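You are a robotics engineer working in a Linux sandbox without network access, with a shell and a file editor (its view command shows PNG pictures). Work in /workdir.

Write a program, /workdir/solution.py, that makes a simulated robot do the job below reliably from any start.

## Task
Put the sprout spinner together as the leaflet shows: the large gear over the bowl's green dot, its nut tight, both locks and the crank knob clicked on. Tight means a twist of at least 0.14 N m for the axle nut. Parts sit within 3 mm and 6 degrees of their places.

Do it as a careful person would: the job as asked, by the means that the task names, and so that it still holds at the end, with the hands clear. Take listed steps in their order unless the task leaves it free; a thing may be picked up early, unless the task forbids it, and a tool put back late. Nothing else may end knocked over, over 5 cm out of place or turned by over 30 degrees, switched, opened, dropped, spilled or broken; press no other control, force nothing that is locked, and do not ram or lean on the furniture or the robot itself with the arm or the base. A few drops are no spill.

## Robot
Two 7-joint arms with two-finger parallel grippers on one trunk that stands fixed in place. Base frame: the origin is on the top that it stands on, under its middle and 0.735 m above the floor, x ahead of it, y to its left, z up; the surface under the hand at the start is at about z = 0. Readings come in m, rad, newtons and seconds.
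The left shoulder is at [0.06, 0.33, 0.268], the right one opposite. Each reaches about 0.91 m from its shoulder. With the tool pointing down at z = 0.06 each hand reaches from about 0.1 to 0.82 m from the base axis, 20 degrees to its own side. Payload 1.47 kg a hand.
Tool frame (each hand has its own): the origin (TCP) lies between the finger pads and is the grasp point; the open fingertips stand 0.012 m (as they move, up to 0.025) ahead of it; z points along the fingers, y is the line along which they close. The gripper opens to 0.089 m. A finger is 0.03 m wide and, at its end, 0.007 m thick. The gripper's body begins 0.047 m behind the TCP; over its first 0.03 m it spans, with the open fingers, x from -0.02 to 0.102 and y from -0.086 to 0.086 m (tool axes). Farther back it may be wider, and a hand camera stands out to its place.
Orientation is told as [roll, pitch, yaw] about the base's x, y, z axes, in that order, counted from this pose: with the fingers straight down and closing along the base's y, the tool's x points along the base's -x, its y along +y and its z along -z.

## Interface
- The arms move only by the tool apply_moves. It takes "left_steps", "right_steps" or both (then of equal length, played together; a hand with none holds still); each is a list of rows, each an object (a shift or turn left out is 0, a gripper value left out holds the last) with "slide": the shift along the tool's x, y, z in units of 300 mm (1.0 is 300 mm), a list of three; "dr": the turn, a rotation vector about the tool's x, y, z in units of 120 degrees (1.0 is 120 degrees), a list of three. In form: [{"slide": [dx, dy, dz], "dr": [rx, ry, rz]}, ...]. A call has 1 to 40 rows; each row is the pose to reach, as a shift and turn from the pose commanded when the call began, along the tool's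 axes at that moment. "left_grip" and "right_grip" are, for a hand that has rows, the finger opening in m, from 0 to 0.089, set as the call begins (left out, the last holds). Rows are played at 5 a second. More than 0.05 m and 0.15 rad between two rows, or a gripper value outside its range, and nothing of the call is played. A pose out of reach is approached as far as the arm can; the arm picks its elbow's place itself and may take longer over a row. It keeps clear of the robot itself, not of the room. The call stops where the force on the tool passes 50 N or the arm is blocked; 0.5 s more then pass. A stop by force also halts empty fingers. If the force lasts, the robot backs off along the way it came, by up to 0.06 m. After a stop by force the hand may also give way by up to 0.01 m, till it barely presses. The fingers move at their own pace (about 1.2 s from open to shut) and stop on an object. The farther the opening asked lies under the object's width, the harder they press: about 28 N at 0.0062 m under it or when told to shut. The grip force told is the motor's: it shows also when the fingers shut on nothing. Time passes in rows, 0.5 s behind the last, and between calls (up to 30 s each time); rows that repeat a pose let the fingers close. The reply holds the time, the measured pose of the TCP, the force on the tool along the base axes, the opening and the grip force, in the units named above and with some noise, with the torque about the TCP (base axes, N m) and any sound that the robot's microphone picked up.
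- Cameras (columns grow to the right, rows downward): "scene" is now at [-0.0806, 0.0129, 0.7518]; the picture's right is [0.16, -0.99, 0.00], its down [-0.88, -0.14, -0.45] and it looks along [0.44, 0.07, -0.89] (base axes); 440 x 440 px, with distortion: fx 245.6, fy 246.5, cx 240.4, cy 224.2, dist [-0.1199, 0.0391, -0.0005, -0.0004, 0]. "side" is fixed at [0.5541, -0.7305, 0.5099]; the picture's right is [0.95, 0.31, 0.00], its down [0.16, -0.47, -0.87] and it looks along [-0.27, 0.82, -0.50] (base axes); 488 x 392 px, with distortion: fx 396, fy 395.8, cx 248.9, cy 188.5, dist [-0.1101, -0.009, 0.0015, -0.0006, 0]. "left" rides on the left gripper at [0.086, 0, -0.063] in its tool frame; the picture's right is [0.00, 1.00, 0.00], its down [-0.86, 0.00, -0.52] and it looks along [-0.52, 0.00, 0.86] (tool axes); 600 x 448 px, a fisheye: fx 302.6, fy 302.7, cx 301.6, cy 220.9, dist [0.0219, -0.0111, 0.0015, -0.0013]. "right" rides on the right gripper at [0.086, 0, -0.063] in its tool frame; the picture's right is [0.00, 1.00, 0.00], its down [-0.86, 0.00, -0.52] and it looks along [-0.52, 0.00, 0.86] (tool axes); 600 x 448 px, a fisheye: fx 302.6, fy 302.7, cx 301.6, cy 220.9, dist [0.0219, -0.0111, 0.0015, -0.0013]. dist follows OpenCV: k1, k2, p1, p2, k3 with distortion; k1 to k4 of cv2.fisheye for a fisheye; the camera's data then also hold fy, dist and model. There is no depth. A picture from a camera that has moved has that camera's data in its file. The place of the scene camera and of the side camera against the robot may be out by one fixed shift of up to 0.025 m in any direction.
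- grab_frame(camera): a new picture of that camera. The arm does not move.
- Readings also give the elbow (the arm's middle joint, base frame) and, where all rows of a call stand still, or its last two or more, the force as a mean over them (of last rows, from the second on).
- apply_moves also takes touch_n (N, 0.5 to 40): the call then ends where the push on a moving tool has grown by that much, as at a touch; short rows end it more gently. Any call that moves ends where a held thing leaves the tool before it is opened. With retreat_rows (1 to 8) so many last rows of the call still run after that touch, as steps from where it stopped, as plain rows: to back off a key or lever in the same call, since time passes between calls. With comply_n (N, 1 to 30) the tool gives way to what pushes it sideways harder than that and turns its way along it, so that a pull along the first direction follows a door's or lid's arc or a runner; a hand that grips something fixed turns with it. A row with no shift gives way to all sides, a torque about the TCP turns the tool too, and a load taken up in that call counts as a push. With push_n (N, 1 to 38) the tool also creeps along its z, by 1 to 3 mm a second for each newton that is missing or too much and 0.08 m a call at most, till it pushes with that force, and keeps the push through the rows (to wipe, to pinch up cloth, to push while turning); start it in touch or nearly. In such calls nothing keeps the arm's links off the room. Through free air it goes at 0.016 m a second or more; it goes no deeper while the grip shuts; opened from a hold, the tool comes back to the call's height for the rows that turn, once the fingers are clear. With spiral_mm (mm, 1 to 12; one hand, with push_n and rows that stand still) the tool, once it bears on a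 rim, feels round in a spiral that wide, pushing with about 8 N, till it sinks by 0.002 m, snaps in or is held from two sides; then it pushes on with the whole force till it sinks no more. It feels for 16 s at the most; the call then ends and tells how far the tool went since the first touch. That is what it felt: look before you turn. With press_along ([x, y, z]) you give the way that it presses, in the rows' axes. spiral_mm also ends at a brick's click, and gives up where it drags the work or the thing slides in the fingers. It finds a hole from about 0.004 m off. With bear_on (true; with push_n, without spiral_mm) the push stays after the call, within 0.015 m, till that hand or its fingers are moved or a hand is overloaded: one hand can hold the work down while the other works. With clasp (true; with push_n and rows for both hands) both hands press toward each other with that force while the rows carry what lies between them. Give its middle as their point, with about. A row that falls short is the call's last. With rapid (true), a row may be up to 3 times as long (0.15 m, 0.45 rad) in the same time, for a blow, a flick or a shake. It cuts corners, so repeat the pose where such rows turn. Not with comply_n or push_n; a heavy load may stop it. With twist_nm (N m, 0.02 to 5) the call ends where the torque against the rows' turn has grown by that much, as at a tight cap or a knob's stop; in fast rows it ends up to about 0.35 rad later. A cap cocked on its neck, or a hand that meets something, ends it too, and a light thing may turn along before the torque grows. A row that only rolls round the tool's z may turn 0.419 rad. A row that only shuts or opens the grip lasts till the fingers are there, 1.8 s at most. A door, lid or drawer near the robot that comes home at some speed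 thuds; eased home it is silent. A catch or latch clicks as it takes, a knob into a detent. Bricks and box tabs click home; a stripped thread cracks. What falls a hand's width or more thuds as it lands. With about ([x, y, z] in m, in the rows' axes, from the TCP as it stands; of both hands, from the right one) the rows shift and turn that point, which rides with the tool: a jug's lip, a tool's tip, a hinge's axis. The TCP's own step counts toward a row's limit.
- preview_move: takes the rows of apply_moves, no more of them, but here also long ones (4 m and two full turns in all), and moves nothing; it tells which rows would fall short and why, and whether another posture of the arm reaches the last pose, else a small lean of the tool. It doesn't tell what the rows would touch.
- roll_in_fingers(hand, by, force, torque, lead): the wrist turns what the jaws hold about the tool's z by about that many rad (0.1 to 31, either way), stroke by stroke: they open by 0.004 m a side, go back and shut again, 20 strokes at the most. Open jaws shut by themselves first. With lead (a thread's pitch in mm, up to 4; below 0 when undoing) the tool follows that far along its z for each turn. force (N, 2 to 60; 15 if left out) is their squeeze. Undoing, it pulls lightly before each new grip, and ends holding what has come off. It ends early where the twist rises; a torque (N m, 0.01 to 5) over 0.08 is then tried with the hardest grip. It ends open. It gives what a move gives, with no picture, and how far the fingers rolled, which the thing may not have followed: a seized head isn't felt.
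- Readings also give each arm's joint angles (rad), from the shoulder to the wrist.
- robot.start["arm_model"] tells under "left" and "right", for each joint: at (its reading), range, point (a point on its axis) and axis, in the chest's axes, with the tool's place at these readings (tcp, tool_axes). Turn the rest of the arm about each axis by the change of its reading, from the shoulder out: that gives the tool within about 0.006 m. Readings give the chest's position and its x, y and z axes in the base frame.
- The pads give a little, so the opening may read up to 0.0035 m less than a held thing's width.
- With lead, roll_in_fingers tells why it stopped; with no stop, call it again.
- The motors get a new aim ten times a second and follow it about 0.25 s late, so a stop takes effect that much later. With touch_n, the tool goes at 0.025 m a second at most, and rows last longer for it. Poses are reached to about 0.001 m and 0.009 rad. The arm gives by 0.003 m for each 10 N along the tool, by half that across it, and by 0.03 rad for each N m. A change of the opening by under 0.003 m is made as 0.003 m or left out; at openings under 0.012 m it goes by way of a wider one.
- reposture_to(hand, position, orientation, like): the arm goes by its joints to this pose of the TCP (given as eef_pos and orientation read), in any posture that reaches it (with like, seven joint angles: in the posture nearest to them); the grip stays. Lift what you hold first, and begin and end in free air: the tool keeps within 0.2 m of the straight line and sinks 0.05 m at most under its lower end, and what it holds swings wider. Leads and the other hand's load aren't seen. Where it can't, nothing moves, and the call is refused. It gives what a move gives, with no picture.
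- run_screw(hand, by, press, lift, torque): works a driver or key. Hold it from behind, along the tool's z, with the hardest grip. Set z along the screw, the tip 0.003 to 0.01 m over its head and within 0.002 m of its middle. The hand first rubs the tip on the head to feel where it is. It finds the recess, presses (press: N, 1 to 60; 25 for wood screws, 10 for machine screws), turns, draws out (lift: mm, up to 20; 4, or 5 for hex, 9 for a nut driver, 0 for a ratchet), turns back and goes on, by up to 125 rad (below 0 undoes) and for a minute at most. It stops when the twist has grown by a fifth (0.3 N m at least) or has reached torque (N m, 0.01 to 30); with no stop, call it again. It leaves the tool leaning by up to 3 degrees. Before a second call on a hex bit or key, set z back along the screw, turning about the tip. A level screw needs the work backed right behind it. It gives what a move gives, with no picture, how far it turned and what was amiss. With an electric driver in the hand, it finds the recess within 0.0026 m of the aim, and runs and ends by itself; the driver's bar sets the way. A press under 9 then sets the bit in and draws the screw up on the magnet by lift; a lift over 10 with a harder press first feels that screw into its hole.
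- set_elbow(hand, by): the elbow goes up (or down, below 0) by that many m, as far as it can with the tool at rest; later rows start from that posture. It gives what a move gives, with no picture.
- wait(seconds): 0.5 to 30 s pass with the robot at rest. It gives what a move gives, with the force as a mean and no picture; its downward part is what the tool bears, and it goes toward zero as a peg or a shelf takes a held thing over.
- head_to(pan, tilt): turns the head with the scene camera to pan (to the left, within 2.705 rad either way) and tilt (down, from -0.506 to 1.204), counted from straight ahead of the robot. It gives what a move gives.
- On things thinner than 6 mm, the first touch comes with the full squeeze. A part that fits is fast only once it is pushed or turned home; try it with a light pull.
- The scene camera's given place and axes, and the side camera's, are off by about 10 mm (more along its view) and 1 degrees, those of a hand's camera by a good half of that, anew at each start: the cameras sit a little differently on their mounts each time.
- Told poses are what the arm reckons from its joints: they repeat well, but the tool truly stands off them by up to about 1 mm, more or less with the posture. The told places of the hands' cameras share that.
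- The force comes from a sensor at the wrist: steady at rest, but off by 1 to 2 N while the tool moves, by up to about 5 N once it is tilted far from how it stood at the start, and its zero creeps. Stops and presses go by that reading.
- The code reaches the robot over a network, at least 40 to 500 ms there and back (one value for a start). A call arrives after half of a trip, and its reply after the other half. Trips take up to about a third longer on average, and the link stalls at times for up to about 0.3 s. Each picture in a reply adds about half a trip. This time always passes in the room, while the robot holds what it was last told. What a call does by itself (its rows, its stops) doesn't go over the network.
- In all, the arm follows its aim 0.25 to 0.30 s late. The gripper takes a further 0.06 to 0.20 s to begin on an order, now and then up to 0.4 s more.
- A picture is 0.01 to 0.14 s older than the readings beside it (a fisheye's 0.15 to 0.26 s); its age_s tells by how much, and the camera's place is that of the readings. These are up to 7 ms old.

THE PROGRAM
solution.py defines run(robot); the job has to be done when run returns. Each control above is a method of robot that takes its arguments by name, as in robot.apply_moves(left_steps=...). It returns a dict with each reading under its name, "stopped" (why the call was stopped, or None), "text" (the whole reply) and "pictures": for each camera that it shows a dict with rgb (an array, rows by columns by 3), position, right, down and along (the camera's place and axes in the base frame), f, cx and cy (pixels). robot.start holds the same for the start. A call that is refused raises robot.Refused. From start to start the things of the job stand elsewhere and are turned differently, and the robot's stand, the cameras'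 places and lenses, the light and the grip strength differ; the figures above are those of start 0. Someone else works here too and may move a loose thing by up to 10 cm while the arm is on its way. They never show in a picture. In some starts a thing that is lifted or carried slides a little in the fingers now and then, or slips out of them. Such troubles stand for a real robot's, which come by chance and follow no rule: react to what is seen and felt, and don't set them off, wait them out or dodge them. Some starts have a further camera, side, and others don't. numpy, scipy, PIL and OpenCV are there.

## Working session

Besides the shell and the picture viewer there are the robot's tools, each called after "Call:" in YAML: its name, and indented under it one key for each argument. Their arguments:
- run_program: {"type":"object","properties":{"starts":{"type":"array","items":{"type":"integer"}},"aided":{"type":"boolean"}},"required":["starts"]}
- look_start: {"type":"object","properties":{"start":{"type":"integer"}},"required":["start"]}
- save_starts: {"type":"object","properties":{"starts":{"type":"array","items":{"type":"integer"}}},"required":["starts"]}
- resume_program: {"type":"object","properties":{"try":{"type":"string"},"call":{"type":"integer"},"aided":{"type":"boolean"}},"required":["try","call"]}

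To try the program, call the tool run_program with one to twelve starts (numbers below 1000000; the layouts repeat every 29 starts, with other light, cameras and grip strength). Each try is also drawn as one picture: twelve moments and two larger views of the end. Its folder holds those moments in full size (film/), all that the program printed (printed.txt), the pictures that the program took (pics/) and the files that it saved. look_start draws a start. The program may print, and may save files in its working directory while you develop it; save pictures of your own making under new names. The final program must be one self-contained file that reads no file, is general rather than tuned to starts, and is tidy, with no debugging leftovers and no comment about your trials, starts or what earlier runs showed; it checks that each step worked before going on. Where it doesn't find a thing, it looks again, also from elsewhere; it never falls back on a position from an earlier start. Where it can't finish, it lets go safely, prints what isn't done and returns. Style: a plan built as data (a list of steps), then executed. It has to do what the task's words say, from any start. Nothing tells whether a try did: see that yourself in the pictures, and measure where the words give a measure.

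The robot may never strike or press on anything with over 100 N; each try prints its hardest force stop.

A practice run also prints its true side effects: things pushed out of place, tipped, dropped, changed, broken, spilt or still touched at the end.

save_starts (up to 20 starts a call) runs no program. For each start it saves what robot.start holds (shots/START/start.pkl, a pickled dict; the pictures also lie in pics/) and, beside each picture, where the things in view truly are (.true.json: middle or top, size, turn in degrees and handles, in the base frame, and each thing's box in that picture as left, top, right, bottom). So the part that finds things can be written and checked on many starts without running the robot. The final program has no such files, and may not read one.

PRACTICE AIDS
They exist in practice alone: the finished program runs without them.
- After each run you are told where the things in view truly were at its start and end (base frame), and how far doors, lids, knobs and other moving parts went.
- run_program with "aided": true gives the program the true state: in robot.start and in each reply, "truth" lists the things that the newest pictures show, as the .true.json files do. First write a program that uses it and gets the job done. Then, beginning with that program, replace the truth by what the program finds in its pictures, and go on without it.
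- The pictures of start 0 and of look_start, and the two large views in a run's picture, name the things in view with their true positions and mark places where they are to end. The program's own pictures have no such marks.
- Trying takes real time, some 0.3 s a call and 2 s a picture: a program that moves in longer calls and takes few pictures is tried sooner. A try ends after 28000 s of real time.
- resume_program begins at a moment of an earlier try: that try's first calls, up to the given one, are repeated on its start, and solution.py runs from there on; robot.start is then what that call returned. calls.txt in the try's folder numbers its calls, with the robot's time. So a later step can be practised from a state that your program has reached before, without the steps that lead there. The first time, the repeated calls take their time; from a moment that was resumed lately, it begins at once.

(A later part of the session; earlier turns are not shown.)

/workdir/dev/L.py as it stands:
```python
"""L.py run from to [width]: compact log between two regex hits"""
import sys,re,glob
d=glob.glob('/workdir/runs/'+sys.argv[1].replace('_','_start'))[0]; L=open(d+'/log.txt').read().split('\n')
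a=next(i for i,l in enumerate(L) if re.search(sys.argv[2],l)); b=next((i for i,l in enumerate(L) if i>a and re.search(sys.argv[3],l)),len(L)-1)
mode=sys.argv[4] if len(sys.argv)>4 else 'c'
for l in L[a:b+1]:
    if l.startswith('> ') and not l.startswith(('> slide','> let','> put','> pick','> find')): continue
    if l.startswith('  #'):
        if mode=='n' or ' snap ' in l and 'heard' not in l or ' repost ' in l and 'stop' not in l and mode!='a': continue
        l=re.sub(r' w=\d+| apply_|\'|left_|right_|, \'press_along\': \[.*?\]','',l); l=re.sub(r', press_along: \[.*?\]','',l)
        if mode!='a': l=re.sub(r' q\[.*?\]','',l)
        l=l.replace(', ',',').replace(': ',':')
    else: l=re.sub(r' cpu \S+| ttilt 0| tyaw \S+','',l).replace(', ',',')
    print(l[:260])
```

Call:
run_program:
  starts: [2,5,6,9,10,11,16,17,18,22,23,27]
  aided: true

```text
start 2: the program ran to its end; ended at 696 s after 364 calls; force stops 8, the hardest at 61 N; side effects: none; picture: runs/023_start2/film.png
truly, at the start (base frame, m): spinner bowl middle [0.312, 0.094, 0.052], turned -83.0 degrees; spinner basket middle [0.237, 0.348, 0.04], turned -101.0 degrees; drive disc middle [0.427, 0.496, 0.033], turned -34.0 degrees; spinner lid middle [0.376, -0.166, 0.024], turned -72.0 degrees; small gear middle [0.464, 0.192, 0.01], turned 134.0 degrees; large gear middle [0.163, -0.153, 0.016], turned -76.0 degrees; lid lock middle [0.167, 0.2, 0.01], turned -51.0 degrees; lid lock middle [0.172, -0.255, 0.01], turned -120.0 degrees; axle nut middle [0.385, -0.403, 0.013], turned 62.0 degrees; black crank knob middle [0.46, -0.011, 0.01], turned -151.0 degrees; sprout spinner leaflet middle [0.618, 0.118, 0.133], turned -87.0 degrees; spinner parts board middle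 [0.312, 0.395, 0.005], turned -101.0 degrees; spinner parts board middle [0.34, -0.22, 0.005], turned -90.0 degrees
truly, at the end (base frame, m): spinner bowl middle [0.548, -0.224, 0.057], turned -7.0 degrees; spinner basket middle [0.546, -0.224, 0.045], turned -29.0 degrees; drive disc middle [0.55, -0.224, 0.092], turned -73.0 degrees; spinner lid middle [0.552, -0.224, 0.105], turned -7.0 degrees; small gear middle [0.464, 0.192, 0.01], turned 134.0 degrees; large gear middle [0.162, -0.156, 0.016], turned -78.0 degrees; lid lock middle [0.43, -0.209, 0.019], turned -93.0 degrees; lid lock middle [0.172, -0.255, 0.01], turned -120.0 degrees; axle nut middle [0.385, -0.403, 0.013], turned 62.0 degrees; black crank knob middle [0.46, -0.011, 0.01], turned -151.0 degrees; spinner parts board middle [0.34, -0.225, 0.005], turned -90.0 degrees; napkin middle [0.281, -0.494, 0.022], its own corners [[0.389, -0.496, 0.006], [0.291, -0.458, 0.001], [0.171, -0.468, 0.001], [0.261, -0.552, 0.001]], 16% lying open; spinner parts board middle [0.312, 0.395, 0.005], turned -101.0 degrees; sprout spinner leaflet middle [0.618, 0.118, 0.133], turned -87.0 degrees
click the first lock on: the lock does not show at its seat
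click the first lock on: no arm gets to where it is needed
click the first lock on: the lock is not where it was seen
click the first lock on: the lock is not where it was seen
click the first lock on: the spinner is not in sight
click the first lock on: no arm gets to where it is needed
click the first lock on: the lock slipped out of the fingers
Not done: click the first lock on; click the second lock on; small gear onto the shaft; large gear onto the axle; screw the nut tight; click the knob onto the crank pin; take the hands clear

start 5: the program ran to its end; ended at 1074 s after 471 calls; force stops 0; side effects: none; picture: runs/023_start5/film.png
truly, at the start (base frame, m): spinner bowl middle [0.341, -0.171, 0.052], turned -86.0 degrees; spinner basket middle [0.451, 0.204, 0.04], turned -58.0 degrees; drive disc middle [0.201, 0.233, 0.033], turned -108.0 degrees; spinner lid middle [0.4, -0.5, 0.024], turned -90.0 degrees; small gear middle [0.441, 0.022, 0.02], turned -107.0 degrees; large gear middle [0.162, -0.433, 0.016], turned 152.0 degrees; lid lock middle [0.156, -0.006, 0.01], turned 154.0 degrees; lid lock middle [0.249, -0.699, 0.01], turned -16.0 degrees; axle nut middle [0.442, -0.321, 0.013], turned 69.0 degrees; black crank knob middle [0.318, -0.35, 0.01], turned 167.0 degrees; spinner parts board middle [0.338, 0.116, 0.005], turned -92.0 degrees; sprout spinner leaflet middle [0.617, -0.186, 0.133], turned -91.0 degrees; spinner parts board middle [0.34, -0.52, 0.005], turned -90.0 degrees
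truly, at the end (base frame, m): spinner bowl middle [0.349, -0.174, 0.052], turned -89.0 degrees; spinner basket middle [0.349, -0.174, 0.04], turned -76.0 degrees; drive disc middle [0.349, -0.174, 0.087], turned -88.0 degrees; spinner lid middle [0.349, -0.173, 0.1], turned -88.0 degrees; small gear middle [0.349, -0.173, 0.1], turned -27.0 degrees; large gear middle [0.301, -0.175, 0.101], turned -138.0 degrees; lid lock middle [0.352, -0.266, 0.101], turned 70.0 degrees; lid lock middle [0.347, -0.082, 0.101], turned -51.0 degrees; axle nut middle [0.301, -0.175, 0.118], turned 140.0 degrees; black crank knob middle [0.328, -0.325, 0.01], turned 77.0 degrees; spinner parts board middle [0.34, -0.52, 0.005], turned -90.0 degrees; sprout spinner leaflet middle [0.617, -0.186, 0.133], turned -91.0 degrees; spinner parts board middle [0.338, 0.116, 0.005], turned -92.0 degrees
large gear onto the axle: the large gear slipped out of the fingers
large gear onto the axle: the fingers met something on their way to the large gear
large gear onto the axle: the fingers met something on their way to the large gear
click the knob onto the crank pin: no grip on the knob leads to its seat
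click the knob onto the crank pin: no grip on the knob leads to its seat
click the knob onto the crank pin: no grip on the knob leads to its seat
click the knob onto the crank pin: no grip on the knob leads to its seat
click the knob onto the crank pin: no grip on the knob leads to its seat
click the knob onto the crank pin: no grip on the knob leads to its seat
click the knob onto the crank pin: no grip on the knob leads to its seat
Not done: click the knob onto the crank pin; take the hands clear

start 6: the program ran to its end; ended at 1128 s after 517 calls; force stops 0; side effects: none; picture: runs/023_start6/film.png
truly, at the start (base frame, m): spinner bowl middle [0.34, -0.023, 0.052], turned -123.0 degrees; spinner basket middle [0.188, 0.22, 0.04], turned 176.0 degrees; drive disc middle [0.453, 0.335, 0.033], turned 92.0 degrees; spinner lid middle [0.438, -0.354, 0.024], turned 168.0 degrees; small gear middle [0.225, 0.458, 0.01], turned 98.0 degrees; large gear middle [0.24, -0.23, 0.021], turned -93.0 degrees; lid lock middle [0.179, 0.122, 0.01], turned -176.0 degrees; lid lock middle [0.155, -0.21, 0.009], turned -93.0 degrees; axle nut middle [0.321, -0.508, 0.013], turned 27.0 degrees; black crank knob middle [0.151, -0.388, 0.013], turned 136.0 degrees; spinner parts board middle [0.33, 0.294, 0.005], turned -89.0 degrees; sprout spinner leaflet middle [0.624, -0.007, 0.133], turned -91.0 degrees; spinner parts board middle [0.32, -0.32, 0.005], turned -93.0 degrees
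truly, at the end (base frame, m): spinner bowl middle [0.419, -0.026, 0.052], turned -119.0 degrees; spinner basket middle [0.419, -0.026, 0.04], turned 144.0 degrees; drive disc middle [0.419, -0.026, 0.087], turned 45.0 degrees; spinner lid middle [0.419, -0.025, 0.1], turned -118.0 degrees; small gear middle [0.419, -0.026, 0.1], turned -74.0 degrees; large gear middle [0.376, -0.003, 0.101], turned -5.0 degrees; lid lock middle [0.463, 0.055, 0.101], turned 119.0 degrees; lid lock middle [0.375, -0.106, 0.101], turned -87.0 degrees; axle nut middle [0.376, -0.003, 0.118], turned 53.0 degrees; black crank knob middle [0.151, -0.388, 0.013], turned 136.0 degrees; spinner parts board middle [0.32, -0.32, 0.005], turned -93.0 degrees; napkin middle [0.282, -0.594, 0.022], its own corners [[0.389, -0.596, 0.006], [0.291, -0.558, 0.001], [0.171, -0.568, 0.001], [0.261, -0.652, 0.001]], 16% lying open; sprout spinner leaflet middle [0.624, -0.007, 0.133], turned -91.0 degrees; spinner parts board middle [0.33, 0.294, 0.005], turned -89.0 degrees
calibrate the hand cameras: the left camera does not show the bowl where it was
click the knob onto the crank pin: no grip on the knob leads to its seat
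click the knob onto the crank pin: no grip on the knob leads to its seat
click the knob onto the crank pin: no grip on the knob leads to its seat
click the knob onto the crank pin: no grip on the knob leads to its seat
click the knob onto the crank pin: no grip on the knob leads to its seat
click the knob onto the crank pin: no grip on the knob leads to its seat
click the knob onto the crank pin: no grip on the knob leads to its seat
Not done: click the knob onto the crank pin; take the hands clear

start 9: the program ran to its end; ended at 810 s after 394 calls; force stops 0; side effects: none; picture: runs/023_start9/film.png
truly, at the start (base frame, m): spinner bowl middle [0.293, -0.228, 0.052], turned -94.0 degrees; spinner basket middle [0.297, 0.004, 0.04], turned -55.0 degrees; drive disc middle [0.457, 0.2, 0.033], turned -167.0 degrees; spinner lid middle [0.4, -0.5, 0.024], turned -90.0 degrees; small gear middle [0.157, 0.028, 0.01], turned -23.0 degrees; large gear middle [0.177, -0.398, 0.018], turned -162.0 degrees; lid lock middle [0.222, 0.252, 0.01], turned -117.0 degrees; lid lock middle [0.32, -0.644, 0.02], turned -70.0 degrees; axle nut middle [0.162, -0.496, 0.013], turned -17.0 degrees; black crank knob middle [0.227, -0.632, 0.019], turned 109.0 degrees; sprout spinner leaflet middle [0.623, -0.218, 0.133], turned -90.0 degrees; spinner parts board middle [0.34, 0.1, 0.005], turned -90.0 degrees; spinner parts board middle [0.34, -0.52, 0.005], turned -90.0 degrees
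truly, at the end (base frame, m): spinner bowl middle [0.293, -0.228, 0.052], turned -94.0 degrees; spinner basket middle [0.293, -0.228, 0.04], turned 45.0 degrees; drive disc middle [0.294, -0.229, 0.087], turned 104.0 degrees; spinner lid middle [0.294, -0.228, 0.1], turned -94.0 degrees; small gear middle [0.294, -0.228, 0.1], turned 168.0 degrees; large gear middle [0.246, -0.224, 0.101], turned -22.0 degrees; lid lock middle [0.299, -0.136, 0.101], turned -91.0 degrees; lid lock middle [0.288, -0.32, 0.101], turned -48.0 degrees; axle nut middle [0.162, -0.496, 0.013], turned -17.0 degrees; black crank knob middle [0.227, -0.632, 0.019], turned 109.0 degrees; spinner parts board middle [0.34, 0.1, 0.005], turned -90.0 degrees; sprout spinner leaflet middle [0.623, -0.218, 0.133], turned -90.0 degrees
screw the nut tight: no grip on the nut leads to its seat
screw the nut tight: no grip on the nut leads to its seat
screw the nut tight: no grip on the nut leads to its seat
screw the nut tight: no grip on the nut leads to its seat
screw the nut tight: no grip on the nut leads to its seat
screw the nut tight: the nut is no longer where it was
screw the nut tight: no grip on the nut leads to its seat
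Not done: screw the nut tight; click the knob onto the crank pin; take the hands clear

start 10: the program ran to its end; ended at 985 s after 457 calls; force stops 0; side effects: none; picture: runs/023_start10/film.png
truly, at the start (base frame, m): spinner bowl middle [0.293, -0.086, 0.052], turned -81.0 degrees; spinner basket middle [0.231, 0.174, 0.04], turned 10.0 degrees; drive disc middle [0.494, 0.206, 0.031], turned 22.0 degrees; spinner lid middle [0.403, -0.391, 0.024], turned -85.0 degrees; small gear middle [0.185, 0.346, 0.01], turned -20.0 degrees; large gear middle [0.158, -0.481, 0.017], turned 104.0 degrees; lid lock middle [0.277, 0.374, 0.01], turned 73.0 degrees; lid lock middle [0.222, -0.248, 0.01], turned -44.0 degrees; axle nut middle [0.158, -0.264, 0.013], turned -38.0 degrees; black crank knob middle [0.424, -0.188, 0.01], turned -134.0 degrees; spinner parts board middle [0.329, 0.2, 0.005], turned -88.0 degrees; sprout spinner leaflet middle [0.633, -0.145, 0.133], turned -90.0 degrees
truly, at the end (base frame, m): spinner bowl middle [0.294, -0.087, 0.052], turned -82.0 degrees; spinner basket middle [0.294, -0.087, 0.04], turned -53.0 degrees; drive disc middle [0.294, -0.087, 0.087], turned -34.0 degrees; spinner lid middle [0.294, -0.086, 0.1], turned -82.0 degrees; small gear middle [0.294, -0.086, 0.1], turned 86.0 degrees; large gear middle [0.247, -0.093, 0.101], turned -167.0 degrees; lid lock middle [0.281, 0.004, 0.101], turned 31.0 degrees; lid lock middle [0.307, -0.178, 0.101], turned 8.0 degrees; axle nut middle [0.246, -0.093, 0.118], turned 14.0 degrees; black crank knob middle [0.221, -0.099, 0.12], turned -162.0 degrees
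large gear onto the axle: the large gear slipped out of the fingers
The spinner is put together.

start 11: the program ran to its end; ended at 870 s after 412 calls; force stops 0; side effects: none; picture: runs/023_start11/film.png
truly, at the start (base frame, m): spinner bowl middle [0.348, 0.083, 0.052], turned -98.0 degrees; spinner basket middle [0.206, 0.47, 0.04], turned 61.0 degrees; drive disc middle [0.499, 0.496, 0.032], turned -100.0 degrees; spinner lid middle [0.381, -0.166, 0.024], turned -90.0 degrees; small gear middle [0.468, 0.264, 0.015], turned 148.0 degrees; large gear middle [0.139, -0.109, 0.016], turned -88.0 degrees; lid lock middle [0.198, 0.234, 0.01], turned 105.0 degrees; lid lock middle [0.203, -0.27, 0.02], turned 111.0 degrees; axle nut middle [0.38, -0.377, 0.013], turned 84.0 degrees; black crank knob middle [0.123, -0.169, 0.01], turned 122.0 degrees; sprout spinner leaflet middle [0.628, 0.066, 0.133], turned -90.0 degrees; spinner parts board middle [0.344, 0.408, 0.005], turned -88.0 degrees; spinner parts board middle [0.32, -0.186, 0.005], turned -90.0 degrees
truly, at the end (base frame, m): spinner bowl middle [0.347, 0.083, 0.052], turned -98.0 degrees; spinner basket middle [0.347, 0.083, 0.04], turned -20.0 degrees; drive disc middle [0.347, 0.083, 0.087], turned -156.0 degrees; spinner lid middle [0.347, 0.083, 0.1], turned -98.0 degrees; small gear middle [0.347, 0.083, 0.1], turned -156.0 degrees; large gear middle [0.3, 0.089, 0.101], turned -65.0 degrees; lid lock middle [0.334, -0.008, 0.101], turned 45.0 degrees; lid lock middle [0.361, 0.174, 0.101], turned 58.0 degrees; axle nut middle [0.3, 0.09, 0.118], turned 117.0 degrees; black crank knob middle [0.311, 0.066, 0.12], turned -104.0 degrees; spinner parts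 board middle [0.344, 0.408, 0.005], turned -88.0 degrees; spinner parts board middle [0.32, -0.186, 0.005], turned -90.0 degrees; napkin middle [0.281, -0.494, 0.022], its own corners [[0.389, -0.496, 0.006], [0.291, -0.458, 0.001], [0.171, -0.468, 0.001], [0.26, -0.552, 0.001]], 16% lying open
The spinner is put together.

start 16: the program ran to its end; ended at 808 s after 411 calls; force stops 0; side effects: none; picture: runs/023_start16/film.png
truly, at the start (base frame, m): spinner bowl middle [0.331, 0.006, 0.052], turned -93.0 degrees; spinner basket middle [0.19, 0.235, 0.04], turned -85.0 degrees; drive disc middle [0.26, 0.407, 0.033], turned -6.0 degrees; spinner lid middle [0.363, -0.279, 0.024], turned -85.0 degrees; small gear middle [0.187, 0.079, 0.01], turned -174.0 degrees; large gear middle [0.129, -0.205, 0.018], turned 86.0 degrees; lid lock middle [0.403, 0.171, 0.009], turned -5.0 degrees; lid lock middle [0.194, -0.354, 0.02], turned 129.0 degrees; axle nut middle [0.365, -0.489, 0.013], turned 109.0 degrees; black crank knob middle [0.228, -0.433, 0.02], turned -56.0 degrees; sprout spinner leaflet middle [0.601, -0.047, 0.133], turned -93.0 degrees; spinner parts board middle [0.305, -0.305, 0.005], turned -85.0 degrees; spinner parts board middle [0.334, 0.332, 0.005], turned -93.0 degrees
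truly, at the end (base frame, m): spinner bowl middle [0.331, 0.006, 0.052], turned -93.0 degrees; spinner basket middle [0.332, 0.006, 0.04], turned -89.0 degrees; drive disc middle [0.332, 0.006, 0.087], turned -80.0 degrees; spinner lid middle [0.332, 0.006, 0.1], turned -93.0 degrees; small gear middle [0.332, 0.006, 0.1], turned -80.0 degrees; large gear middle [0.283, 0.008, 0.101], turned -175.0 degrees; lid lock middle [0.327, -0.086, 0.101], turned -128.0 degrees; lid lock middle [0.336, 0.098, 0.101], turned -143.0 degrees; axle nut middle [0.421, -0.458, 0.011], turned -86.0 degrees; black crank knob middle [0.228, -0.433, 0.02], turned -56.0 degrees; napkin middle [0.281, -0.594, 0.022], its own corners [[0.389, -0.596, 0.006], [0.291, -0.558, 0.001], [0.171, -0.568, 0.001], [0.26, -0.652, 0.001]], 16% lying open; spinner parts board middle [0.305, -0.305, 0.005], turned -85.0 degrees; spinner parts board middle [0.334, 0.332, 0.005], turned -93.0 degrees; sprout spinner leaflet middle [0.601, -0.047, 0.133], turned -93.0 degrees
screw the nut tight: no arm gets to where it is needed
screw the nut tight: no arm gets to where it is needed
screw the nut tight: no arm gets to where it is needed
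screw the nut tight: no arm gets to where it is needed
screw the nut tight: no arm gets to where it is needed
screw the nut tight: no arm gets to where it is needed
screw the nut tight: no arm gets to where it is needed
Not done: screw the nut tight; click the knob onto the crank pin; take the hands clear

start 17: the program ran to its end; ended at 957 s after 443 calls; force stops 0; side effects: none; picture: runs/023_start17/film.png
truly, at the start (base frame, m): spinner bowl middle [0.327, -0.202, 0.052], turned -90.0 degrees; spinner basket middle [0.234, 0.085, 0.04], turned 100.0 degrees; drive disc middle [0.33, 0.293, 0.03], turned 161.0 degrees; spinner lid middle [0.442, -0.577, 0.024], turned 72.0 degrees; small gear middle [0.467, -0.084, 0.01], turned 61.0 degrees; large gear middle [0.245, -0.522, 0.021], turned 105.0 degrees; lid lock middle [0.21, -0.081, 0.01], turned -81.0 degrees; lid lock middle [0.181, -0.396, 0.01], turned -26.0 degrees; axle nut middle [0.166, -0.463, 0.013], turned -68.0 degrees; black crank knob middle [0.318, -0.368, 0.014], turned 86.0 degrees; spinner parts board middle [0.333, 0.129, 0.005], turned -85.0 degrees; sprout spinner leaflet middle [0.615, -0.22, 0.133], turned -90.0 degrees; napkin middle [0.282, -0.794, 0.022], its own corners [[0.389, -0.796, 0.006], [0.292, -0.758, 0.001], [0.171, -0.768, 0.001], [0.261, -0.852, 0.001]], 16% lying open
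truly, at the end (base frame, m): spinner bowl middle [0.327, -0.202, 0.052], turned -90.0 degrees; spinner basket middle [0.327, -0.202, 0.04], turned -10.0 degrees; drive disc middle [0.328, -0.202, 0.087], turned 136.0 degrees; spinner lid middle [0.327, -0.202, 0.1], turned -90.0 degrees; small gear middle [0.328, -0.202, 0.1], turned 68.0 degrees; large gear middle [0.278, -0.202, 0.101], turned 127.0 degrees; lid lock middle [0.327, -0.11, 0.101], turned -60.0 degrees; lid lock middle [0.328, -0.294, 0.101], turned -46.0 degrees; axle nut middle [0.279, -0.202, 0.118], turned 26.0 degrees; black crank knob middle [0.263, -0.181, 0.12], turned 82.0 degrees; spinner parts board middle [0.333, 0.129, 0.005], turned -85.0 degrees
The spinner is put together.

start 18: the program ran to its end; ended at 489 s after 265 calls; force stops 0; side effects: none; picture: runs/023_start18/film.png
truly, at the start (base frame, m): spinner bowl middle [0.314, -0.088, 0.052], turned -86.0 degrees; spinner basket middle [0.186, 0.137, 0.04], turned -60.0 degrees; drive disc middle [0.372, 0.294, 0.033], turned 167.0 degrees; spinner lid middle [0.419, -0.467, 0.024], turned -28.0 degrees; small gear middle [0.425, 0.158, 0.02], turned -144.0 degrees; large gear middle [0.202, -0.304, 0.021], turned 112.0 degrees; lid lock middle [0.136, 0.248, 0.01], turned 75.0 degrees; lid lock middle [0.432, -0.222, 0.01], turned -55.0 degrees; axle nut middle [0.233, -0.507, 0.023], turned 25.0 degrees; black crank knob middle [0.208, -0.58, 0.01], turned 156.0 degrees; sprout spinner leaflet middle [0.628, -0.106, 0.133], turned -88.0 degrees; spinner parts board middle [0.306, 0.217, 0.005], turned -81.0 degrees; spinner parts board middle [0.34, -0.42, 0.005], turned -90.0 degrees
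truly, at the end (base frame, m): spinner bowl middle [0.318, -0.096, 0.052], turned -84.0 degrees; spinner basket middle [0.318, -0.096, 0.04], turned -57.0 degrees; drive disc middle [0.318, -0.096, 0.087], turned 98.0 degrees; spinner lid middle [0.318, -0.096, 0.1], turned -84.0 degrees; small gear middle [0.425, 0.158, 0.02], turned -144.0 degrees; large gear middle [0.202, -0.304, 0.021], turned 112.0 degrees; lid lock middle [0.308, -0.005, 0.101], turned -178.0 degrees; lid lock middle [0.328, -0.188, 0.101], turned 12.0 degrees; axle nut middle [0.233, -0.507, 0.023], turned 25.0 degrees; black crank knob middle [0.208, -0.58, 0.01], turned 156.0 degrees; spinner parts board middle [0.306, 0.217, 0.005], turned -81.0 degrees; sprout spinner leaflet middle [0.628, -0.106, 0.133], turned -88.0 degrees; spinner parts board middle [0.34, -0.42, 0.005], turned -90.0 degrees
click the second lock on: the fingers did not shut on the lock as they should
small gear onto the shaft: no grip on the small gear leads to its seat
small gear onto the shaft: no grip on the small gear leads to its seat
small gear onto the shaft: no grip on the small gear leads to its seat
small gear onto the shaft: no grip on the small gear leads to its seat
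small gear onto the shaft: no grip on the small gear leads to its seat
small gear onto the shaft: no grip on the small gear leads to its seat
small gear onto the shaft: no grip on the small gear leads to its seat
Not done: small gear onto the shaft; large gear onto the axle; screw the nut tight; click the knob onto the crank pin; take the hands clear

start 22: the program ran to its end; ended at 650 s after 359 calls; force stops 0; side effects: none; picture: runs/023_start22/film.png
truly, at the start (base frame, m): spinner bowl middle [0.317, -0.214, 0.052], turned -86.0 degrees; spinner basket middle [0.169, 0.002, 0.04], turned -8.0 degrees; drive disc middle [0.438, 0.206, 0.033], turned -118.0 degrees; spinner lid middle [0.487, -0.548, 0.024], turned 171.0 degrees; small gear middle [0.351, 0.041, 0.02], turned 25.0 degrees; large gear middle [0.256, -0.574, 0.021], turned -47.0 degrees; lid lock middle [0.279, 0.26, 0.012], turned 171.0 degrees; lid lock middle [0.345, -0.352, 0.01], turned -168.0 degrees; axle nut middle [0.171, -0.503, 0.013], turned 67.0 degrees; black crank knob middle [0.221, -0.678, 0.02], turned -167.0 degrees; spinner parts board middle [0.311, 0.097, 0.005], turned -96.0 degrees; sprout spinner leaflet middle [0.621, -0.208, 0.133], turned -88.0 degrees; spinner parts board middle [0.339, -0.541, 0.005], turned -87.0 degrees
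truly, at the end (base frame, m): spinner bowl middle [0.319, -0.215, 0.052], turned -91.0 degrees; spinner basket middle [0.319, -0.215, 0.04], turned -12.0 degrees; drive disc middle [0.319, -0.215, 0.087], turned -165.0 degrees; spinner lid middle [0.318, -0.215, 0.1], turned -91.0 degrees; small gear middle [0.319, -0.215, 0.1], turned 75.0 degrees; large gear middle [0.27, -0.214, 0.101], turned 95.0 degrees; lid lock middle [0.32, -0.123, 0.101], turned 137.0 degrees; lid lock middle [0.318, -0.307, 0.101], turned -144.0 degrees; axle nut middle [0.171, -0.503, 0.013], turned 67.0 degrees; black crank knob middle [0.221, -0.678, 0.02], turned -167.0 degrees; sprout spinner leaflet middle [0.621, -0.208, 0.133], turned -88.0 degrees; spinner parts board middle [0.311, 0.097, 0.005], turned -96.0 degrees; spinner parts board middle [0.339, -0.541, 0.005], turned -87.0 degrees
click the second lock on: the lock slipped out of the fingers
small gear onto the shaft: the fingers did not shut on the small gear as they should
screw the nut tight: no arm gets to where it is needed
screw the nut tight: no arm gets to where it is needed
screw the nut tight: no arm gets to where it is needed
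screw the nut tight: no arm gets to where it is needed
screw the nut tight: no arm gets to where it is needed
screw the nut tight: no arm gets to where it is needed
screw the nut tight: no arm gets to where it is needed
Not done: screw the nut tight; click the knob onto the crank pin; take the hands clear

start 23: the program ran to its end; ended at 1182 s after 546 calls; force stops 0; side effects: none; picture: runs/023_start23/film.png
truly, at the start (base frame, m): spinner bowl middle [0.318, -0.195, 0.052], turned -89.0 degrees; spinner basket middle [0.148, 0.175, 0.039], turned -48.0 degrees; drive disc middle [0.357, 0.208, 0.033], turned 117.0 degrees; spinner lid middle [0.396, -0.535, 0.024], turned -96.0 degrees; small gear middle [0.352, 0.039, 0.02], turned 24.0 degrees; large gear middle [0.168, -0.393, 0.019], turned -84.0 degrees; lid lock middle [0.43, -0.104, 0.01], turned -123.0 degrees; lid lock middle [0.155, -0.607, 0.009], turned -6.0 degrees; axle nut middle [0.451, -0.27, 0.013], turned -98.0 degrees; black crank knob middle [0.197, -0.503, 0.019], turned 11.0 degrees; spinner parts board middle [0.305, 0.075, 0.005], turned -92.0 degrees; napkin middle [0.282, -0.794, 0.022], its own corners [[0.389, -0.796, 0.006], [0.292, -0.758, 0.001], [0.171, -0.768, 0.001], [0.261, -0.852, 0.001]], 16% lying open; sprout spinner leaflet middle [0.608, -0.205, 0.133], turned -88.0 degrees; spinner parts board middle [0.315, -0.483, 0.005], turned -98.0 degrees
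truly, at the end (base frame, m): spinner bowl middle [0.312, -0.196, 0.052], turned -91.0 degrees; spinner basket middle [0.312, -0.196, 0.04], turned -93.0 degrees; drive disc middle [0.312, -0.196, 0.087], turned -4.0 degrees; spinner lid middle [0.313, -0.196, 0.1], turned -91.0 degrees; small gear middle [0.312, -0.196, 0.1], turned -126.0 degrees; large gear middle [0.265, -0.196, 0.101], turned 102.0 degrees; lid lock middle [0.31, -0.288, 0.101], turned -138.0 degrees; lid lock middle [0.314, -0.104, 0.101], turned 25.0 degrees; axle nut middle [0.264, -0.195, 0.118], turned -23.0 degrees; black crank knob middle [0.259, -0.17, 0.12], turned 113.0 degrees; spinner parts board middle [0.305, 0.075, 0.005], turned -92.0 degrees; sprout spinner leaflet middle [0.608, -0.205, 0.133], turned -88.0 degrees; spinner parts board middle [0.315, -0.483, 0.005], turned -98.0 degrees
click the knob onto the crank pin: the knob does not click
click the knob onto the crank pin: the knob does not show at its seat
click the knob onto the crank pin: the crank pin does not show
click the knob onto the crank pin: the crank pin does not show
click the knob onto the crank pin: the crank pin does not show
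click the knob onto the crank pin: the crank pin does not show
click the knob onto the crank pin: the crank pin does not show
Not done: click the knob onto the crank pin; take the hands clear

start 27: the program ran to its end; ended at 298 s after 172 calls; force stops 0; side effects: none; picture: runs/023_start27/film.png
truly, at the start (base frame, m): spinner bowl middle [0.341, -0.083, 0.052], turned -86.0 degrees; spinner basket middle [0.16, 0.145, 0.038], turned 30.0 degrees; drive disc middle [0.463, 0.276, 0.033], turned -160.0 degrees; spinner lid middle [0.378, -0.404, 0.024], turned -76.0 degrees; small gear middle [0.384, 0.063, 0.015], turned -108.0 degrees; large gear middle [0.187, -0.366, 0.02], turned 145.0 degrees; lid lock middle [0.353, 0.252, 0.02], turned -65.0 degrees; lid lock middle [0.393, -0.246, 0.01], turned 158.0 degrees; axle nut middle [0.207, -0.468, 0.023], turned -109.0 degrees; black crank knob middle [0.171, -0.271, 0.01], turned -139.0 degrees; sprout spinner leaflet middle [0.617, -0.136, 0.133], turned -92.0 degrees; spinner parts board middle [0.322, 0.205, 0.005], turned -84.0 degrees; spinner parts board middle [0.34, -0.42, 0.005], turned -90.0 degrees
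truly, at the end (base frame, m): spinner bowl middle [0.341, -0.083, 0.052], turned -86.0 degrees; spinner basket middle [0.341, -0.083, 0.04], turned 58.0 degrees; drive disc middle [0.463, 0.276, 0.033], turned -160.0 degrees; spinner lid middle [0.378, -0.404, 0.024], turned -76.0 degrees; small gear middle [0.384, 0.063, 0.015], turned -108.0 degrees; large gear middle [0.187, -0.366, 0.02], turned 145.0 degrees; lid lock middle [0.353, 0.252, 0.02], turned -65.0 degrees; lid lock middle [0.393, -0.246, 0.01], turned 158.0 degrees; axle nut middle [0.207, -0.468, 0.023], turned -109.0 degrees; black crank knob middle [0.171, -0.271, 0.01], turned -139.0 degrees; spinner parts board middle [0.322, 0.205, 0.005], turned -84.0 degrees; sprout spinner leaflet middle [0.617, -0.136, 0.133], turned -92.0 degrees; spinner parts board middle [0.34, -0.42, 0.005], turned -90.0 degrees
calibrate the hand cameras: the bowl is not in sight
calibrate the hand cameras: the bowl is not in sight
drive disc onto the basket: no grip on the drive disc leads to its seat
drive disc onto the basket: no grip on the drive disc leads to its seat
drive disc onto the basket: no grip on the drive disc leads to its seat
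drive disc onto the basket: no grip on the drive disc leads to its seat
drive disc onto the basket: no grip on the drive disc leads to its seat
drive disc onto the basket: no grip on the drive disc leads to its seat
drive disc onto the basket: no grip on the drive disc leads to its seat
Not done: drive disc onto the basket; lid on, its axle over the green dot; click the first lock on; click the second lock on; small gear onto the shaft; large gear onto the axle; screw the nut tight; click the knob onto the crank pin; take the hands clear
```

```bash
cd /workdir; python dev/U.py 023_2; python dev/L.py 023_2 "> slide_on lock" "PRINT" a | head -40; grep -n "force\b\|stopped" runs/023_start2/log.txt | grep -v "touch" | cut -c1-60,200-420 | head -12
```

```text
bask 2 75s L(-1.1 0.5 -0.0) L a-30 u11 d5.0 t30 H.56/.34(-2.3 0.1 0.1) S.54/.46(-2.0 -0.2 0.2) on 0.0[0.1 0.1] I.57(-0.9 0.3 -1.1)
disc 2 63s L(-1.3 0.2 -0.0) L a0 u0 d11.5 t0 H.57/.84(-0.2 0.0 -1.9) S.71/.42(-0.6 -0.0 -0.9) on -1.7[-0.2 -0.3] I.59(-0.6 -0.2 -0.9)
lid 2 62s L(0.1 0.8 0.5) R a0 u-0 d11.0 t0 H.33/.75(0.9 0.8 1.9) S.61/.19(-1.3 -0.7 -0.6) SPIRAL on 3.1[2.6 -1.3] I.68(-0.2 -0.7 -0.7)
lock1 2 418s L(-1.0 -0.1 -0.0) L a-30 u10 d4.5 t30 H.00/.00(-1.1 0.6 -0.7) S.56/.80(-1.4 2.0 0.4) SPIRAL on -0.4[-6.7 -8.7] snap@18 I.08(4.5 9.8 -1.2) !!the lock does not show at its seat PHOTOGRAP RECOGNISE L(-0.7 2.6 -2.9) L a0 u-0 d4.0 t0 ~ the left arm was stopped on its way: None ~ the left arm was stopped on its way: None ~ the left arm was stopped on its way: None ~ the left arm was stopped on its way: None !!no arm gets to where it is needed H.12/.56(-0.5 -10.9 -3.6) ~ the right arm was stopped on its way: stopped (ri RECOGNISE RECOGNISE ~ the right arm was stopped on its way: None ~ the right arm was stopped on its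 way: stopped (ri RECOGNISE !!the lock is not where it was seen PHOTOGRAP RECOGNISE ~ the left arm was stopped on its way: None RECOGNISE ~ the left arm was stopped on its way: None RECOGNISE !!the lock is not where it was seen PHOTOGRAP ~ the left arm was stopped on its way: stopped (lef ~ the right arm was stopped on its way: None RECOGNISE RECOGNISE L(-0.5 -0.4 4.0) R a0 u-0 d7.0 t3 ~ the right arm was stopped on its way: None ~ the right arm was stopped on its way: None H.12/.47(2.2 10.0 1.4) S!.10/.53(25.1 19.5 -13.8) FIND_SPIN !!the spinner is not in sight ~ the right arm was stopped on its way: stopped (ri ~ the right arm was stopped on its way: stopped (ri ~ the right arm was stopped on its way: stopped (ri pop@? ~ the right arm was stopped on its way: stopped (ri !!no arm gets to where it is needed thud@? ~ the lock slipped out of the fingers !!the lock slipped out of the fingers !!click the first lock on; click the second lock on; small gea
> slide_on lock left
  #174 t=319.4 {steps:2} p[319.6,2.4,157.5] F[0.4,-0.3,0.2] M[0.03,0.05,0.05] gap 17.6 q[0.91,0.33,0.01,1.81,-0.02,1.52,-0.03]
  #175 t=321.3 {steps:5,touch_n:6} p[320.5,2.1,139.0] F[0.4,-0.2,0.0] M[0.02,0.09,0.06] gap 17.6 q[0.9,0.36,0.01,1.83,-0.02,1.48,-0.04]
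  #176 t=322.4 {steps:2} p[320.1,0.7,139.0] F[0.5,-0.4,0.0] M[0.04,0.07,0.06] gap 17.6 q[0.91,0.36,0.01,1.82,-0.03,1.48,-0.02]
  #177 t=323.5 {steps:2} p[321.2,2.3,140.0] F[0.4,-0.4,0.2] M[0.03,0.07,0.05] gap 17.6 q[0.9,0.35,0.01,1.83,-0.02,1.48,-0.03]
  #178 t=326.1 {steps:18,touch_n:3} p[320.7,1.6,132.9] F[0.8,-0.4,0.6] M[0.0,0.07,0.06] gap 17.6 q[0.9,0.36,0.01,1.84,-0.02,1.46,-0.03] stopped in row 9 (left hand):the force on the tool changed by as much as was asked; the commanded pose now lies on the rows 
  #179 t=328.1 {steps:6,push_n:4.2} p[321.0,1.8,132.9] F[0.8,-1.4,3.8] M[0.03,0.06,0.04] gap 17.6 q[0.9,0.36,0.01,1.84,-0.02,1.46,-0.04]
  #180 t=341.2 {steps:6,push_n:10.2,spiral_mm:4} p[315.5,-6.9,123.8] F[6.0,-3.3,5.0] M[-0.04,-0.04,0.03] gap 17.6 q[0.9,0.38,0.04,1.84,-0.02,1.43,-0.01] the left tool went since the first touch:[-0.0055,-0.0086,0.0]
  #181 t=343.1 {steps:6,push_n:4.2} p[313.6,-6.6,123.9] F[3.2,-1.6,4.5] M[-0.03,-0.01,0.05] gap 17.6 q[0.9,0.38,0.04,1.84,-0.02,1.44,-0.01]
< slide_on True short -0.4 off [-6.7,-8.7]
  #182 t=345.1 {steps:6,push_n:14.2} p[313.5,-6.6,123.6] F[1.7,-2.0,14.1] M[0.01,0.04,0.04] gap 17.6 q[0.9,0.37,0.04,1.85,-0.02,1.43,-0.01]
  #183 t=347.1 {steps:6,push_n:18.2} p[313.7,-6.8,122.3] F[2.9,-2.0,18.8] M[0.08,0.01,0.05] gap 17.6 q[0.9,0.37,0.04,1.85,-0.02,1.42,-0.01] heard:snap
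> let_go left
  #184 t=348.8 {steps:1,grip:0.03} p[313.7,-6.7,122.3] F[0.5,-0.3,0.4] M[0.02,0.08,0.06] gap 29.6 q[0.9,0.38,0.04,1.85,-0.02,1.43,-0.01]
  #185 t=352.3 {steps:14,touch_n:12} p[329.4,-29.5,169.4] F[0.5,-0.1,-0.2] M[0.03,0.09,0.06] gap 29.6 q[0.9,0.42,0.04,1.64,-0.02,1.6,-0.01]
  #186 t=354.1 {steps:1,grip:0.0888} p[329.3,-29.3,169.3] F[0.4,-0.3,-0.2] M[0.04,0.08,0.05] gap 88.4 q[0.9,0.42,0.04,1.64,-0.02,1.6,-0.01]
  #187 t=356.1 repost {hand:left} p[350.1,253.6,550.3] F[0.6,-0.5,-0.1] M[0.09,0.09,0.01] gap 88.4 q[0.25,-0.3,0.01,1.37,0.0,2.08,-0.01]
  #188 t=358.9 repost {hand:right} p[279.0,16.8,180.2] F[-0.5,-0.1,-0.4] M[-0.02,-0.09,0.03] gap 88.4 q[1.22,-0.12,0.04,2.38,-0.65,1.01,2.0]
  #189 t=359.9 repost {hand:right} p[279.2,16.1,156.7] F[0.2,-0.4,-0.5] M[0.03,0.02,0.04] gap 88.4 q[1.21,-0.08,0.04,2.4,-0.68,0.96,2.04]
  #191 t=362.6 repost {hand:right} p[359.5,-330.1,549.9] F[-0.3,-0.4,-0.3] M[0.04,-0.03,0.0] gap 88.4 q[-0.01,-0.31,0.01,1.38,0.0,2.07,2.04]
  #192 t=364.5 repost {hand:left} p[327.0,-7.9,167.0] F[0.2,-0.4,0.0] M[0.06,0.04,0.02] gap 88.4 q[0.87,0.15,0.05,2.01,-0.05,1.25,-0.1]
   refine q 0.08 seen 1.00 lock mid[318.5,1.8,99.8] tilt 0.1 yaw -1.2 ERR[4.5,9.8,-1.2]
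   refine q 0.06 seen 1.00 lock mid[317.7,2.5,106.4] tilt 0.4 yaw -0.9 ERR[3.7,10.5,5.4]
   refine q 0.04 seen 1.00 lock mid[318.1,2.2,109.8] tilt 1.7 yaw -0.2 ERR[4.1,10.2,8.8]
   refine q 0.05 seen 1.00 lock mid[317.7,1.7,112.6] tilt 1.1 yaw -0.6 ERR[3.7,9.7,11.6]
   refine q 0.03 seen 1.00 lock mid[318.4,2.5,120.7] tilt 0.4 yaw -0.4 ERR[4.4,10.5,19.7]
< inspect TROUBLE the lock does not show at its seat
PRINT click the first lock on: the lock does not show at its seat
395:< travel TROUBLE the left arm was stopped on its way: No
397:< travel TROUBLE the left arm was stopped on its way: No
399:< travel TROUBLE the left arm was stopped on its way: No
401:< travel TROUBLE the left arm was stopped on its way: No
423:  #241 t=464.1 w=741 repost {'hand': 'right'} p[379.8, -n the tool passed its limit at 53 N (the readings are from after the stop); the commanded pose is now the measured one
424:< travel TROUBLE the right arm was stopped on its way: seasured one
445:< travel TROUBLE the right arm was stopped on its way: N
446:  #252 t=483.4 w=785 repost {'hand': 'right'} p[355.6, - on the tool passed its limit at 50 N (the readings are from after the stop); the commanded pose is now the measured one
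447:< travel TROUBLE the right arm was stopped on its way: seasured one
506:< travel TROUBLE the left arm was stopped on its way: No
523:< travel TROUBLE the left arm was stopped on its way: No
565:  #315 t=609.3 w=995 repost {'hand': 'left'} p[408.8, -5the tool passed its limit at 50 N (the readings are from after the stop); the commanded pose is now the measured one
```

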